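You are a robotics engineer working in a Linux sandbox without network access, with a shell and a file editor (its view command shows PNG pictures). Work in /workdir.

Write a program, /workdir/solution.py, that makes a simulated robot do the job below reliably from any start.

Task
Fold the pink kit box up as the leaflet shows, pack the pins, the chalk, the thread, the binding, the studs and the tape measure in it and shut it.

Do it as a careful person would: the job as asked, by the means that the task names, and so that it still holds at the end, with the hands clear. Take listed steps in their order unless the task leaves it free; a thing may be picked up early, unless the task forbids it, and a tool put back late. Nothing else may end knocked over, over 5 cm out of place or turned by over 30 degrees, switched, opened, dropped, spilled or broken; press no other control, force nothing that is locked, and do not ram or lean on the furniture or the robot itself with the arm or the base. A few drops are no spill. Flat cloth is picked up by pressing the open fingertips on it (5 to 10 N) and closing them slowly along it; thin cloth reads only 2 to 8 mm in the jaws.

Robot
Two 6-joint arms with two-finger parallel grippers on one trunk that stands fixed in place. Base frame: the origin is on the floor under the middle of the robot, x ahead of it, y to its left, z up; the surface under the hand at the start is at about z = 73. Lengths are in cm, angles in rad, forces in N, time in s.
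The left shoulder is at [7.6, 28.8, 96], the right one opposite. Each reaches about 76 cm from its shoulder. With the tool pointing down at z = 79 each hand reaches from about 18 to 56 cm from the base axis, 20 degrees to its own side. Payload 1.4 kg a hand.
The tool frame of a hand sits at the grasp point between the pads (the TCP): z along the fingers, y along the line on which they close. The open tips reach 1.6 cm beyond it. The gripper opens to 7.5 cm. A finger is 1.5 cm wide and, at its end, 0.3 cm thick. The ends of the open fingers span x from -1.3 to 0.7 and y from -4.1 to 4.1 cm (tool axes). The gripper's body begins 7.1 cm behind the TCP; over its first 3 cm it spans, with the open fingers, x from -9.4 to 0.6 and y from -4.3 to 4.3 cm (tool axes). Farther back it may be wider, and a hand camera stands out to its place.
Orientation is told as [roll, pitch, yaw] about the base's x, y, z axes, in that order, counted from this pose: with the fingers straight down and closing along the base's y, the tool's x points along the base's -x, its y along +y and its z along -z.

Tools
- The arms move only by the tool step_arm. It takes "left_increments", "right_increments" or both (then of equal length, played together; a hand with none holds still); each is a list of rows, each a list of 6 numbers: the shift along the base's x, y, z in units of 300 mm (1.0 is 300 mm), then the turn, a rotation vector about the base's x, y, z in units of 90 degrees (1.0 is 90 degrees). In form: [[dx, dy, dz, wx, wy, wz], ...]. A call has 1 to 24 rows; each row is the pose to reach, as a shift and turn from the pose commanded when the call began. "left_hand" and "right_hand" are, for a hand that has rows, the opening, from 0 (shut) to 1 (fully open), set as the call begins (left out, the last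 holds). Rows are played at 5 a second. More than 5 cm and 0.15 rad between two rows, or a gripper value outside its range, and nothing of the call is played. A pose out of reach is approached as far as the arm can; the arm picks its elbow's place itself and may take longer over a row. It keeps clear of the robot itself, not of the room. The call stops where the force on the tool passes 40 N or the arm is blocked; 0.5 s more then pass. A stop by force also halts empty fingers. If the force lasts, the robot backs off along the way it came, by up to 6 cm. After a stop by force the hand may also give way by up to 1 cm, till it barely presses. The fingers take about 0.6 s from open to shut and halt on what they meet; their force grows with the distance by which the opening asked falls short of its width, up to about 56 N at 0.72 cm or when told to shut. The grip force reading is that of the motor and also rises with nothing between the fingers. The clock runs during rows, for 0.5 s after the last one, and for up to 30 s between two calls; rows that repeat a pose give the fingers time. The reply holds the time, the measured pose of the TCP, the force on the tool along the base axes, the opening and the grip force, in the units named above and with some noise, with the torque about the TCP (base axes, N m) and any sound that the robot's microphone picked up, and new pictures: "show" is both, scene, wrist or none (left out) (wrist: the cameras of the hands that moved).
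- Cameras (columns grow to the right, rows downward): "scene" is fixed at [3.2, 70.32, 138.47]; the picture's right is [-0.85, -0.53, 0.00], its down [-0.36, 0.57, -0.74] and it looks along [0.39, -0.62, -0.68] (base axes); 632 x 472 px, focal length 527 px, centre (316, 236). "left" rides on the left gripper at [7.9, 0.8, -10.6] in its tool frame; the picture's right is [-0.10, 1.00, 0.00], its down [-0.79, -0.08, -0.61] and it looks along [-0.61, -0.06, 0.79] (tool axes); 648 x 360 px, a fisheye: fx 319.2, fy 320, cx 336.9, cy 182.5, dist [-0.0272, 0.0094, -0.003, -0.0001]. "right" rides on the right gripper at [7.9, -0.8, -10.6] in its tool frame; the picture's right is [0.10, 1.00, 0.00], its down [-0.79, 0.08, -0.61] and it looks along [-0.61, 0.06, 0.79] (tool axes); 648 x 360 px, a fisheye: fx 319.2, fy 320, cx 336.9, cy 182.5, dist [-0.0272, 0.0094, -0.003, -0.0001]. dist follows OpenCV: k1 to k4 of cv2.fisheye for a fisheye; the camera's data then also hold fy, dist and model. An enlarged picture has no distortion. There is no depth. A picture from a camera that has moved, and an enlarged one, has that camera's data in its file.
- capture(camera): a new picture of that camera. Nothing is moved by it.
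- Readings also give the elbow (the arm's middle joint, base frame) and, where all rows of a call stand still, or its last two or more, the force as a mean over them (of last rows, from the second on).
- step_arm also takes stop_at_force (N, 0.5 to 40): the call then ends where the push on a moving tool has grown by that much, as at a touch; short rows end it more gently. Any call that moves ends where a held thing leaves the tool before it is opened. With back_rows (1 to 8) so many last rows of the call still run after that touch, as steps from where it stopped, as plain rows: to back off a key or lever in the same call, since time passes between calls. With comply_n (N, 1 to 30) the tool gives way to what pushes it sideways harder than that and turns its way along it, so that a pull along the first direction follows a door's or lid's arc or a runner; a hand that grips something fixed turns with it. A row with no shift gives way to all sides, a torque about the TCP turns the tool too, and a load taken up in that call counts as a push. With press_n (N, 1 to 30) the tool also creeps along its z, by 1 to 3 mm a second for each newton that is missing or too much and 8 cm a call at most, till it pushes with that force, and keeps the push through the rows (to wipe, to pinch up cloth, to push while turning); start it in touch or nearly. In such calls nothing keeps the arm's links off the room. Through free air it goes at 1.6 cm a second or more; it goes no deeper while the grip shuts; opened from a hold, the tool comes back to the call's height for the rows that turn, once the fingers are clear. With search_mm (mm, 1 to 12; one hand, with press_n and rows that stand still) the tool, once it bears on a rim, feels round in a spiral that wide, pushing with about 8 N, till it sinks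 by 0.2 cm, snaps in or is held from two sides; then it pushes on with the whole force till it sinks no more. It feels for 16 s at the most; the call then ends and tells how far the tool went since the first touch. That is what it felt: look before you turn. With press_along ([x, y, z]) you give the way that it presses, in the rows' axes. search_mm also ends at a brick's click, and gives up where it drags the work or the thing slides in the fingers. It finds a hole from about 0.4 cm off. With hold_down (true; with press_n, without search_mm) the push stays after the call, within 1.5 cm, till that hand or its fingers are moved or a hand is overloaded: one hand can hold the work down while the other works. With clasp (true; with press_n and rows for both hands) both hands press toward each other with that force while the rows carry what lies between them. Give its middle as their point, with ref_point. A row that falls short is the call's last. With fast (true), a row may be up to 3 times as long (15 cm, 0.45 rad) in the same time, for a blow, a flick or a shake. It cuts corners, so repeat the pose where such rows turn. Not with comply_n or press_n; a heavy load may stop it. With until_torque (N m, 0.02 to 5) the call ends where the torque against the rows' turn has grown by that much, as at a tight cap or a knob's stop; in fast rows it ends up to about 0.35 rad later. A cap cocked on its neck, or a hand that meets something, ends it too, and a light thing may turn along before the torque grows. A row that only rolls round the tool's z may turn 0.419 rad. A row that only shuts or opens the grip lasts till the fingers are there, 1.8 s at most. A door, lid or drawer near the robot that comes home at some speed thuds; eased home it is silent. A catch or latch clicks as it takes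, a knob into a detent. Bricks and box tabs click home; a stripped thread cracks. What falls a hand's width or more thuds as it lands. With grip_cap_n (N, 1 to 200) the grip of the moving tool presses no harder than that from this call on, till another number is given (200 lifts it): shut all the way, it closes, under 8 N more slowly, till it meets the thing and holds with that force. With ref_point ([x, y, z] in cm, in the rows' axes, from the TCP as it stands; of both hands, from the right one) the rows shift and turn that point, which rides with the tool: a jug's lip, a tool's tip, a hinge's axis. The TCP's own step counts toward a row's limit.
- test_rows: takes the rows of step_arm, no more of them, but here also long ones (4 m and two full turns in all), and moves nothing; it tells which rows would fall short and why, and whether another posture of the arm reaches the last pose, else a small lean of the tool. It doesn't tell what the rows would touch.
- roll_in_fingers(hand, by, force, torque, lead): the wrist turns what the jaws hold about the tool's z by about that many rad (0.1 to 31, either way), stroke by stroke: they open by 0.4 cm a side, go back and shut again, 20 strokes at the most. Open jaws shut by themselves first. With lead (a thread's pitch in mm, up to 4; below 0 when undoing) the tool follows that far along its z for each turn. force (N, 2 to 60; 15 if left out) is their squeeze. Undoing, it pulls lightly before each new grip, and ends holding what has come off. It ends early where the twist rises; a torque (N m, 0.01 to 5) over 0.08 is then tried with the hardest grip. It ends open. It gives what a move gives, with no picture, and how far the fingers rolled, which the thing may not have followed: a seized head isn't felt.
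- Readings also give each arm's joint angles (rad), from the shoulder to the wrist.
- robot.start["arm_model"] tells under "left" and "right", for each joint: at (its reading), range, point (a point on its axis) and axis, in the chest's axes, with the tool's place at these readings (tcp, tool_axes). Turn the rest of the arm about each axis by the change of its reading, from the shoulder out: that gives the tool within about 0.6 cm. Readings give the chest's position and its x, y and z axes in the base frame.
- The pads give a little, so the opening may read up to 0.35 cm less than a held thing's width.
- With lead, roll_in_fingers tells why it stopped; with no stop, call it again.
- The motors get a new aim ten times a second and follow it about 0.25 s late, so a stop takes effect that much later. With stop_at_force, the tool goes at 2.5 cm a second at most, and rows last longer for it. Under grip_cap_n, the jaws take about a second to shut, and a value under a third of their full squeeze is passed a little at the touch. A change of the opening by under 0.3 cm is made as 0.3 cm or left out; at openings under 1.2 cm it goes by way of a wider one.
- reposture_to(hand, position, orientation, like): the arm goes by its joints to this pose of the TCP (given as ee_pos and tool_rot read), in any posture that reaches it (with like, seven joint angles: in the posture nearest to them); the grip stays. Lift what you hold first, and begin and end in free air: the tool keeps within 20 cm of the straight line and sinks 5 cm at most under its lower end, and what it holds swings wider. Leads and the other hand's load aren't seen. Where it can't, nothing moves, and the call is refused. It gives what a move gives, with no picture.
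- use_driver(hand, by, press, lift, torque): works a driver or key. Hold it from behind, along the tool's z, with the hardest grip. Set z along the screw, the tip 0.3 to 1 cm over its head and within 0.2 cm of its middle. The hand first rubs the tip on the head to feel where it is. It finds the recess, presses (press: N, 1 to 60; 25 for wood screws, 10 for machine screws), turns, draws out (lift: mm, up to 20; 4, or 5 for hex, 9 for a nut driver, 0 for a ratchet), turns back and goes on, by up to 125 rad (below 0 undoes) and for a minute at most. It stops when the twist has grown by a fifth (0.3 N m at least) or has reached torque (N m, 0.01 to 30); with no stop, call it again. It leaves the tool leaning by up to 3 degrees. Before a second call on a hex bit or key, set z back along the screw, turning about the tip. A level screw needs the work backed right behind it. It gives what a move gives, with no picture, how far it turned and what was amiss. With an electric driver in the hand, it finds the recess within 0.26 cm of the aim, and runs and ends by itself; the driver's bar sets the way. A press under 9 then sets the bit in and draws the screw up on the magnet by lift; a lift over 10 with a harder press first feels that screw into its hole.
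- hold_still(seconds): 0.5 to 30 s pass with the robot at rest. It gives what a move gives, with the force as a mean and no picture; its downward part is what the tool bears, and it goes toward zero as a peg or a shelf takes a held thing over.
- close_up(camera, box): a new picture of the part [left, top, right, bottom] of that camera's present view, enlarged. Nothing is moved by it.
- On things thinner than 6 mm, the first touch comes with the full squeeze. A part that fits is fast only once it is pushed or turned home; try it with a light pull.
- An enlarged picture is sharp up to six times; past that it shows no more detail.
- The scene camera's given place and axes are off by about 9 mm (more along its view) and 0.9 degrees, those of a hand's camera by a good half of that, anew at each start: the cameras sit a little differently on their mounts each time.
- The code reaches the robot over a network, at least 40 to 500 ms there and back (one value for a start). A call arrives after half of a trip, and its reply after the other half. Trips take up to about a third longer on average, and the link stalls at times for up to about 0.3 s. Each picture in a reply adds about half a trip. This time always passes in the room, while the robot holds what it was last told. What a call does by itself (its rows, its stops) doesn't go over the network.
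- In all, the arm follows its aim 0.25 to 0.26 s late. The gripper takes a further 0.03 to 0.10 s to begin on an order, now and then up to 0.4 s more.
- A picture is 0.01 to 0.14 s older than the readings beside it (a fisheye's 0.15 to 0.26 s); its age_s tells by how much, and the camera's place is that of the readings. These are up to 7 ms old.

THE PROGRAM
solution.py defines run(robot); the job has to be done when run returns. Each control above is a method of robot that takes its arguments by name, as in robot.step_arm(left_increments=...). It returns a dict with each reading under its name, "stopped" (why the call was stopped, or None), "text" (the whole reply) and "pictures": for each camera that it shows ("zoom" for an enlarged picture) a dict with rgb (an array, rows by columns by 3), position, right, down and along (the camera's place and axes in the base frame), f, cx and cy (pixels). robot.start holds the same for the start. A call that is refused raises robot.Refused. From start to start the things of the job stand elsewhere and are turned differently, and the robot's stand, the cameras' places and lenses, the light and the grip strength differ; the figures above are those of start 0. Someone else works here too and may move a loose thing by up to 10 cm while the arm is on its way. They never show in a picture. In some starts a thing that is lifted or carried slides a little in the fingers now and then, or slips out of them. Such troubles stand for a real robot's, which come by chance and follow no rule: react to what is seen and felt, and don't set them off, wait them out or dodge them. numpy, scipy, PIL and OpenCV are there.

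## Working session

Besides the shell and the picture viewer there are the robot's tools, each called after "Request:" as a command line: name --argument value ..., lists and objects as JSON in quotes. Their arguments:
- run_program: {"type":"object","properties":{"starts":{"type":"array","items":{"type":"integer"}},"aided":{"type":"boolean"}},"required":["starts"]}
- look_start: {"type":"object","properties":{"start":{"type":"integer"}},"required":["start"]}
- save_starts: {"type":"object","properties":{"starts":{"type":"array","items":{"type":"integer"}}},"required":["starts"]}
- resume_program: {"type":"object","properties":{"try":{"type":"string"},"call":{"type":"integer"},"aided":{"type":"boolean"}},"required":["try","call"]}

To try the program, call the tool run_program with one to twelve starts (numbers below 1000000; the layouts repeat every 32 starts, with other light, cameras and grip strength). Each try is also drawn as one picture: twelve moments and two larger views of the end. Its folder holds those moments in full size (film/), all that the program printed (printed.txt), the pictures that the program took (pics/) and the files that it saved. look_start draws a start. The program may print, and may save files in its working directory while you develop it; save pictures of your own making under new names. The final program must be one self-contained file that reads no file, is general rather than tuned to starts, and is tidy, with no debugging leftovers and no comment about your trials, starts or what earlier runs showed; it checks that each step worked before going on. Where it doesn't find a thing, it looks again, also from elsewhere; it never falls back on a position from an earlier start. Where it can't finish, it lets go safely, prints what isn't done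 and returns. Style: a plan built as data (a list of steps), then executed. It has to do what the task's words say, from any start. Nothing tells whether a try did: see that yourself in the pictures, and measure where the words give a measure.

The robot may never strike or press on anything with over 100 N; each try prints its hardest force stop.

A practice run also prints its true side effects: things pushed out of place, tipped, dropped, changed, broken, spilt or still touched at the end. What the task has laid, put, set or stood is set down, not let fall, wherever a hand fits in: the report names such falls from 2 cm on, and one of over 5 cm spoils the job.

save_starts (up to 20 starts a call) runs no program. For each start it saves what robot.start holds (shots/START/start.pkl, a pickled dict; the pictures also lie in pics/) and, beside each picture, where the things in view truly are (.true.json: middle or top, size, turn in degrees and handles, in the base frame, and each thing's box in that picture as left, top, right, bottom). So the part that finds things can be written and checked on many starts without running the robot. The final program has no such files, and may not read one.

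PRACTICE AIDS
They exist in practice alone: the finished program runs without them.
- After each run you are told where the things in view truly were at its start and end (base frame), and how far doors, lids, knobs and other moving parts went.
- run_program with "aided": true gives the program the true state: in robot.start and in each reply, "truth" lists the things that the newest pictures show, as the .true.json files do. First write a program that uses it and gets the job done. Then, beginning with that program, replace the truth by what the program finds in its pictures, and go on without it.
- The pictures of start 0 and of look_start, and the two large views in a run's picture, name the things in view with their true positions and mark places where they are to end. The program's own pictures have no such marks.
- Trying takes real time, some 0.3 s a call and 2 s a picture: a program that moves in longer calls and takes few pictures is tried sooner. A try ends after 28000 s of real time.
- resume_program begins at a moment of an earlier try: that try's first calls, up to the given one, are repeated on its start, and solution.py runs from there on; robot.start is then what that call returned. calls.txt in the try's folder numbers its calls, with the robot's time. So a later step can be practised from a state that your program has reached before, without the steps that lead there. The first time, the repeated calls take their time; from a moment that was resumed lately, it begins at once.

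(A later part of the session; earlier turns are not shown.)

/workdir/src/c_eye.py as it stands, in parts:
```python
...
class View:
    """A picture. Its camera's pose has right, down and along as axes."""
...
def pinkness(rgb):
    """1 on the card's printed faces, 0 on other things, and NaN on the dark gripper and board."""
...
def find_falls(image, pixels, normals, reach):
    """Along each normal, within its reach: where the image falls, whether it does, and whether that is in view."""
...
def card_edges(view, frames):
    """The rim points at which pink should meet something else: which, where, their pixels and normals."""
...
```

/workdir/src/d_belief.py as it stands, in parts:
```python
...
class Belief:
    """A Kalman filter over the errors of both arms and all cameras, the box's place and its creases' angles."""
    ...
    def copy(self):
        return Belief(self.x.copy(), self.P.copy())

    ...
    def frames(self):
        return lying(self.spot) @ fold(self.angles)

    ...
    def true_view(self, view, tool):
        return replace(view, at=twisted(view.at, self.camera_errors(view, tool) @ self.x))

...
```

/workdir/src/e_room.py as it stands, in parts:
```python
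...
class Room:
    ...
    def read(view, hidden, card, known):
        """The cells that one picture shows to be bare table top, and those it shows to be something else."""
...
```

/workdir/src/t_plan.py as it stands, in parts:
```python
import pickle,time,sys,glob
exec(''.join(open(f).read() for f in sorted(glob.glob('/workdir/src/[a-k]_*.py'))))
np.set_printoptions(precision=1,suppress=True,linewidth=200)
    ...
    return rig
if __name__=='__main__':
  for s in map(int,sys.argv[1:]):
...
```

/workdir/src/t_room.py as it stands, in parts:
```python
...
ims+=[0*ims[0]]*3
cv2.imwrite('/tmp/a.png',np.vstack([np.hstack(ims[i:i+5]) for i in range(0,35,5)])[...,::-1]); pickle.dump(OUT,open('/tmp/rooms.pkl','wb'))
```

Request:
run_program --starts '[28]' --aided true

```text
start 28: the program ran to its end; ended at 538 s after 268 calls; force stops 0; side effects: none; picture: runs/065_start28/film.png
truly, at the start (base frame, cm): pink kit box middle [32.7, 8.0, 73.1], turned -87.0 degrees; pins middle [40.3, -15.1, 74.8], turned -32.0 degrees; pink kit box inside top [32.9, 8.1, 73.3], turned -87.0 degrees; chalk middle [42.8, -28.0, 74.7], turned -42.0 degrees; thread middle [29.7, -29.7, 74.8], turned -28.0 degrees; binding middle [37.5, -35.3, 74.8], turned -39.0 degrees; studs middle [48.1, -20.7, 74.8], turned -36.0 degrees; tape measure middle [35.2, -22.5, 74.8], turned -36.0 degrees; pink kit box front wall middle [22.2, 7.4, 73.1], turned to -0.0 degrees (shut 90.0, open 0.0); pink kit box right front ear middle [22.8, -5.6, 73.1], turned to -0.0 degrees (shut 90.0, open 0.0); small work board middle [38.9, -25.2, 73.4], turned -36.0 degrees; pink kit box right side middle [33.5, -5.0, 73.1], turned to 0.0 degrees (shut 90.0, open 0.0); pink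 kit box wall top middle [19.4, 7.3, 73.1], turned to -0.0 degrees (shut 90.0, open 0.0); pink kit box inner wall middle [16.7, 7.1, 73.1], turned to -0.0 degrees (shut 90.0, open 0.0); pink kit box back wall middle [43.3, 8.7, 73.1], turned to -0.0 degrees (shut 90.0, open 0.0); pink kit box right back ear middle [44.0, -4.4, 73.1], turned to 0.0 degrees (shut 90.0, open 0.0)
truly, at the end (base frame, cm): pink kit box middle [30.5, 33.7, 73.1], turned -102.0 degrees; pins middle [40.3, -15.1, 74.8], turned -32.0 degrees; pink kit box inside top [30.7, 33.6, 73.3], turned -102.0 degrees; chalk middle [42.8, -28.0, 74.7], turned -42.0 degrees; binding middle [37.5, -35.3, 74.8], turned -39.0 degrees; studs middle [48.1, -20.7, 74.8], turned -36.0 degrees; tape measure middle [35.2, -22.5, 74.8], turned -36.0 degrees; small work board middle [38.9, -25.2, 73.4], turned -36.0 degrees; pink kit box right back ear middle [38.4, 20.5, 75.5], turned to -9.9 degrees (shut 90.0, open 0.0); pink kit box right side middle [28.3, 23.1, 75.6], turned to 86.9 degrees (shut 90.0, open 0.0); pink kit box back wall middle [40.9, 31.5, 73.2], turned to 0.0 degrees (shut 90.0, open 0.0); pink kit box left back ear middle [43.1, 42.4, 75.5], turned to -8.4 degrees (shut 90.0, open 0.0); pink kit box left side middle [32.8, 44.2, 75.6], turned to 86.1 degrees (shut 90.0, open 0.0); pink kit box lid middle [50.7, 29.3, 73.2], turned to -0.0 degrees (shut 90.0, open 0.0); pink kit box right lid wing middle [48.5, 17.5, 73.2], turned to 0.6 degrees (shut 90.0, open 0.0); pink kit box left lid wing middle [53.5, 41.1, 73.2], turned to 0.1 degrees (shut 90.0, open 0.0)
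truly, parts that move: pink kit box front wall turns from 90 (shut) to 0 (open) degrees: -0 at the start, -0.2 to 0.7 on the way, 0 at the end; pink kit box right front ear turns from 90 (shut) to 0 (open) degrees: -0 at the start, -21.9 to 0.7 on the way, -9.6 at the end; pink kit box right side turns from 90 (shut) to 0 (open) degrees: 0 at the start, 0 to 145.5 on the way, 86.9 at the end; pink kit box wall top turns from 90 (shut) to 0 (open) degrees: -0 at the start, -0 to -0 on the way, -0 at the end; pink kit box inner wall turns from 90 (shut) to 0 (open) degrees: -0 at the start, -0 to -0 on the way, -0 at the end; pink kit box back wall turns from 90 (shut) to 0 (open) degrees: -0 at the start, -0.7 to 0.8 on the way, 0 at the end; pink kit box right back ear turns from 90 (shut) to 0 (open) degrees: 0 at the start, -22.3 to 0.5 on the way, -9.9 at the end; pink kit box left back ear turns from 90 (shut) to 0 (open) degrees: 0 at the start, -20.1 to 0 on the way, -8.4 at the end
While lifting the left side: the box does not lie where it can be worked on
While lifting the right side: the arm fell short
While drawing back: the arm fell short
While drawing back: the arm fell short
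While drawing back: the arm fell short
While lifting the right side: the arm fell short
While drawing back: the arm fell short
While drawing back: the arm fell short
While drawing back: the arm fell short
While lifting the right side: the arm fell short
While drawing back: the arm fell short
While drawing back: the arm fell short
While drawing back: the arm fell short
While turning in the left front ear: there is no place at which both hands can do it
While turning in the left front ear: there is no place at which both hands can do it
While turning in the left front ear: there is no place at which both hands can do it
Not done: turning in the left front ear, turning in the right front ear, lifting the inner wall, raising the front wall, locking the inner wall, turning in the left back ear, turning in the right back ear, lifting the left wing, folding the left wing, lifting the right wing, folding the right wing, lifting the lid flap, folding the lid flap, packing the pins, packing the chalk, packing the thread, packing the binding, packing the studs, packing the tape measure, raising the back wall, shutting the lid
cpu 63
```

```bash
cd /workdir; cut -c1-220 runs/065*/detail.txt | head -70
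```

```text
14 see s 0.88 (0, 1) (32,7,-86) e[-0.9 -0.9  0.9]
22 see r 0.83 (0, 1) (32,7,-86) e[-0.6 -0.6  1. ]
28 see r 0.75 (0, 9) (32,8,-86) e[-0.5 -0.4  0.9]
40 see r 0.84 (0, 1) (32,8,-86) e[-0.6 -0.4  0.7]
48 see r 0.74 (0, 1) (32,8,-86) e[-0.7 -0.3  0.8]
61 see l 0.88 (0, 1) (32,8,-86) e[-0.8 -0.1  0.7]
65 see l 0.87 (0, 1) (32,8,-86) e[-0.7 -0.   0.6]
70 see l 0.83 (0, 1) (32,8,-86) e[-0.6  0.   0.7]
76 see l 0.83 (0, 1) (32,8,-86) e[-0.6 -0.   0.8]
87 see l 0.72 (0, 1) (32,8,-86) e[-0.5 -0.2  0.9]
93 see l 0.76 (0, 1) (32,8,-86) e[-0.6 -0.3  0.9]
93 things {'pins': 1.2, 'chalk': 150.4, 'thread': 0.9, 'binding': 1.3, 'studs': 0.6, 'tape measure': 0.7}
95 slide None [ 32.1   7.7 -86.1] [ 32.1   9.7 -86.1]
105 see l 0.79 (0, 1) (32,8,-86) e[-0.7 -0.3  0.9]
114 see ls 0.84 (0, 1) (32,8,-86) e[-0.6 -0.2  0.8]
114 slide None [ 32.2   7.9 -86.2] [ 32.2   9.9 -86.2]
116 see l 0.80 (0, 1) (32,8,-86) e[-0.7 -0.3  0.7]
125 see ls 0.84 (0, 1) (32,8,-86) e[-0.6 -0.2  0.6]
125 slide None [ 32.4   8.2 -86.4] [ 32.4  10.2 -86.4]
128 see l 0.79 (0, 1) (32,8,-86) e[-0.7 -0.2  0.6]
136 see ls 0.85 (0, 1) (32,8,-87) e[-0.7 -0.2  0.5]
136 slide None [ 32.4   8.4 -86.5] [ 32.4  12.4 -86.5]
140 see l 0.81 (0, 1) (32,8,-87) e[-0.7 -0.2  0.4]
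149 see ls 0.88 (0, 1) (33,10,-87) e[-0.7 -0.   0.5]
149 slide None [ 32.7   9.6 -87.5] [ 32.7  13.6 -87.5]
152 see l 0.79 (0, 1) (33,10,-88) e[-0.7 -0.1  0.5]
161 see ls 0.87 (0, 1) (33,10,-88) e[-0.7  0.   1.1]
161 slide None [ 32.9  10.3 -87.9] [ 32.9  14.3 -87.9]
164 see l 0.79 (0, 1) (33,10,-88) e[-0.7 -0.   1. ]
173 see ls 0.86 (0, 1) (33,11,-88) e[-0.7  0.1  0.6]
173 slide None [ 33.2  11.2 -88.4] [ 33.2  15.2 -88.4]
176 see l 0.75 (0, 1) (33,11,-89) e[-0.7  0.1  0.5]
185 see ls 0.88 (0, 1) (34,12,-89) e[-0.8  0.2  0.4]
While lifting the left side: the box does not lie where it can be worked on
195 see slr 0.92 (0, 1) (34,12,-89) e[-0.8  0.2  0.3]
197 slide None [ 33.5  12.1 -88.7] [ 31.5  14.1 -88.7]
204 see l 0.80 (0, 1) (34,12,-89) e[-0.8  0.2  0.2]
213 see ls 0.88 (0, 1) (33,12,-89) e[-0.8  0.3  0.3]
213 slide None [ 33.3  12.3 -88.7] [ 33.3  16.3 -88.7]
220 see l 0.68 (0, 1) (33,12,-89) e[-0.7  0.2  0.2]
228 see ls 0.83 (0, 1) (33,14,-91) e[-0.9  0.2  0.4]
228 slide None [ 33.2  14.  -90.6] [ 31.2  14.  -90.6]
236 see l 0.73 (0, 1) (33,14,-91) e[-0.9  0.2  0.4]
244 see ls 0.81 (0, 1) (33,14,-90) e[-0.8  0.3  0.6]
244 == 0 lifting the left side ([-10.6, -2.7], 1, 0) 0.7
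253 see l 0.95 (0, 1) (33,14,-90) e[-0.8  0.2  0.6]
272 see l 0.94 (0, 3) (33,14,-91) e[-0.8  0.2  0.4] ls=8/6
273 == 0 lifting the left side ([-10.6, -2.7], 1, 0) 0.7
276 see l 0.92 (0, 1) (33,14,-91) e[-0.8  0.2  0.3]
294 see l 0.93 (0, 3) (33,14,-90) e[-0.8  0.4  0.6] ls=27/24
296 slide ('left side', 0) [ 32.8  13.6 -90.4] [ 26.8  19.6 -90.4]
301 see l 0.86 (0, 1) (33,14,-90) e[-0.8  0.4  0.7]
317 see ls 0.94 (0, 1) (27,18,-89) e[-0.9  0.4  1. ] ls=49/47
317 == 1 folding the left side ([-10.6, -2.7], 1, 20) 1.4
320 see l 0.97 (0, 1) (27,18,-89) e[-0.9  0.4  1. ]
361 see ls 0.87 (0, 2) (26,18,-89) e[-0.8  0.4  1.1] ls=88/86 lfe=0/-8 lbe=-0/-8
363 == 2 lifting the right side ([10.6, 2.7], -1, 0) 0.7
367 see l 0.93 (0, 1) (26,17,-89) e[-0.9  0.2  0.9]
382 STOP None ["left hand out of reach, approached as far as the arm can: row 7 (row 7: the arm would meet the robot's body; short by 0.4 cm and 0.052 rad)"]
While lifting the right side: the arm fell short
383 STOP None ["left hand out of reach, approached as far as the arm can: row 1 (row 1: the arm would meet the robot's body; short by 0.7 cm and 0.017 rad)"]
While drawing back: the arm fell short
384 STOP None ["left hand out of reach, approached as far as the arm can: row 1 (row 1: the arm would meet the robot's body; short by 0.7 cm and 0.017 rad)"]
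While drawing back: the arm fell short
385 STOP None ["left hand out of reach, approached as far as the arm can: row 1 (row 1: the arm would meet the robot's body; short by 0.7 cm and 0.017 rad)"]
While drawing back: the arm fell short
386 == 2 lifting the right side ([10.6, 2.7], -1, 0) 0.7
390 see l 0.80 (5, 9) (25,23,-94) e[-0.6  0.3  0.7] lbe=-5/-8? rs=7/16
395 STOP None ["left hand out of reach, approached as far as the arm can: row 2 (row 2: the arm would meet the robot's body; short by 2.0 cm and 0.052 rad)"]
While lifting the right side: the arm fell short
```

```bash
cd /workdir; cat > src/t_look.py <<'EOF'
# t_look.py RUN time[c] ... : draw the believed edges (after the look) on the logged pictures
import pickle,sys,glob
exec(''.join(open(f).read() for f in sorted(glob.glob('/workdir/src/[a-k]_*.py'))))
np.set_printoptions(precision=1,suppress=True,linewidth=200)
def looks(run):
    f=open(glob.glob(f'/workdir/runs/{run}*')[0]+'/looks.pkl','rb'); L=[]
    while True:
        try: t,b,s,d,a,T,S=pickle.load(f)
        except EOFError: return L
        sh=[]
        for v,tl,h in s:
            v=View(**dict(v,rgb=cv2.imdecode(v['rgb'],1))); sh.append((v,tl,np.unpackbits(h)[:v.rgb.size//3].reshape(v.rgb.shape[:2])>0))
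        L.append(dict(t=t,before=Belief(*b),shots=sh,doubts=d,after=Belief(*a),truth=T,seen=S))
def draw(b,shot,k=1.25):
    v,tl,h=shot; im=np.where(h,np.nan,pinkness(v.rgb)); c,p,px,n=card_edges(b.true_view(v,tl),b.frames()); off,found,inv=find_falls(im,px,n,np.full(len(px),3.))
    o=v.rgb.copy(); o[np.isnan(im)]=o[np.isnan(im)]//2+(0,0,60); o=cv2.resize(o,None,fx=k,fy=k)
    for q,f,i,d in zip(px,found,inv,off): cv2.circle(o,tuple(((q+.5)*k).astype(int).tolist()),1,(0,255,0) if f and i and abs(d)<2 else (255,0,0) if i else (0,128,255),-1)
    return o
if __name__=='__main__':
    L=looks(sys.argv[1]); ims=[]
    for a in sys.argv[2:]:
        l=min(L,key=lambda l:abs(l['t']-float(a.rstrip('slr'))))
        for s in l['shots']:
            if a[-1].isdigit() or s[0].camera[0]==a[-1]:
                o=draw(l['after'],s); o=cv2.copyMakeBorder(o,0,max(0,450-len(o)),0,810-o.shape[1],0)[-450:] if s[0].camera!='scene' else cv2.copyMakeBorder(o[-450:],0,0,0,810-o.shape[1],0); cv2.putText(o,f"{l['t']:.0f}",(5,20),0,.7,(0,255,0),2); ims.append(o)
    ims+=[0*ims[0]]*(len(ims)%2); cv2.imwrite('/tmp/a.png',np.vstack([np.hstack(ims[i:i+2]) for i in range(0,len(ims),2)])[...,::-1])
EOF
python3 src/t_look.py 065 28 48 87 220 361
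```

```text
(no output)
```

View /tmp/a.png

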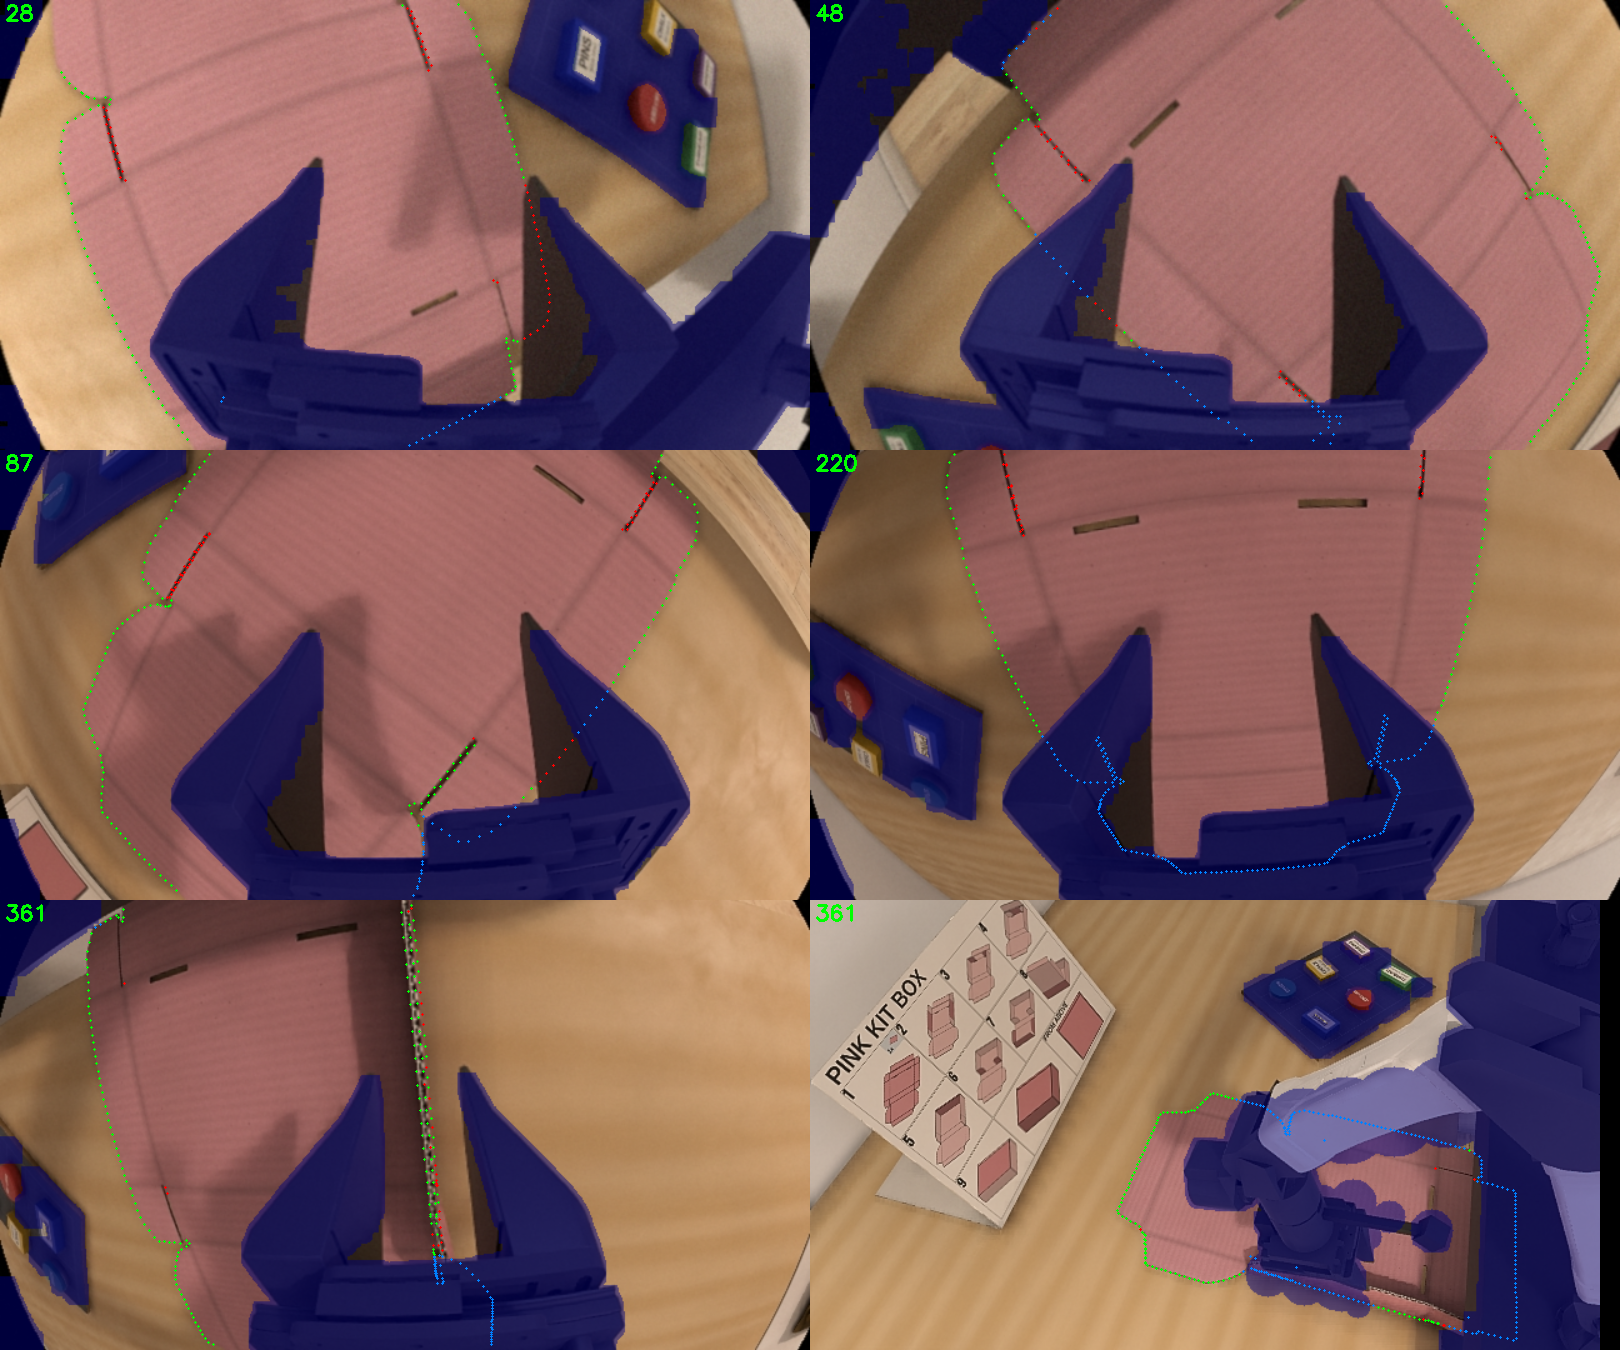

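```bash
cd /workdir; wc -l src/*.py; cat src/dev.sh src/build.sh
```

```text
   210 src/a_base.py
   135 src/b_box.py
   109 src/c_eye.py
   166 src/d_belief.py
   142 src/e_room.py
   227 src/f_rig.py
   359 src/g_site.py
   280 src/h_steps.py
    76 src/i_pack.py
   159 src/j_lid.py
   199 src/k_plan.py
    18 src/t_cal.py
    44 src/t_cal2.py
    12 src/t_col.py
    40 src/t_fing.py
    16 src/t_itc.py
    11 src/t_kin.py
    26 src/t_look.py
    23 src/t_plan.py
    28 src/t_room.py
    81 src/z_dev.py
  2361 total
#!/bin/bash
# dev.sh "python lines" [RUN STATEPREFIX] : build with the overlay; with RUN, resume from a saved state (prints the call number)
cd /workdir/src; echo "$1" > /tmp/cfg.py
if [ -n "$2" ]; then python3 - "$2" "$3" >> /tmp/cfg.py <<'PY'
import sys,glob,pickle,base64,zlib,re,numpy as np
d=glob.glob('/workdir/runs/'+sys.argv[1]+'*')[0]; f=sorted(glob.glob(d+'/state_'+sys.argv[2]+'*'))[0]; s=pickle.load(open(f,'rb'))
s['room']={k:v.astype('f4') for k,v in s['room'].items()}
L=[l.split() for l in open(d+'/calls.txt') if 'hold_still' in l]; l=min(L,key=lambda l:abs(float(l[1])-s['time']))
print(d.split('/')[-1],f.split('/')[-1],'call',l,file=sys.stderr)
print("DEV['resume']=pickle.loads(zlib.decompress(base64.b64decode(%r)))"%base64.b64encode(zlib.compress(pickle.dumps(s))))
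PY
fi
./build.sh z_dev.py /tmp/cfg.py
#!/bin/bash
# build.sh [overlay.py ...] : concatenate the sources (and development overlays) into solution.py
cd /workdir/src; cat [a-k]_*.py "$@" > ../solution.py; python3 -m py_compile ../solution.py && wc -l ../solution.py; rm -rf ../__pycache__
```

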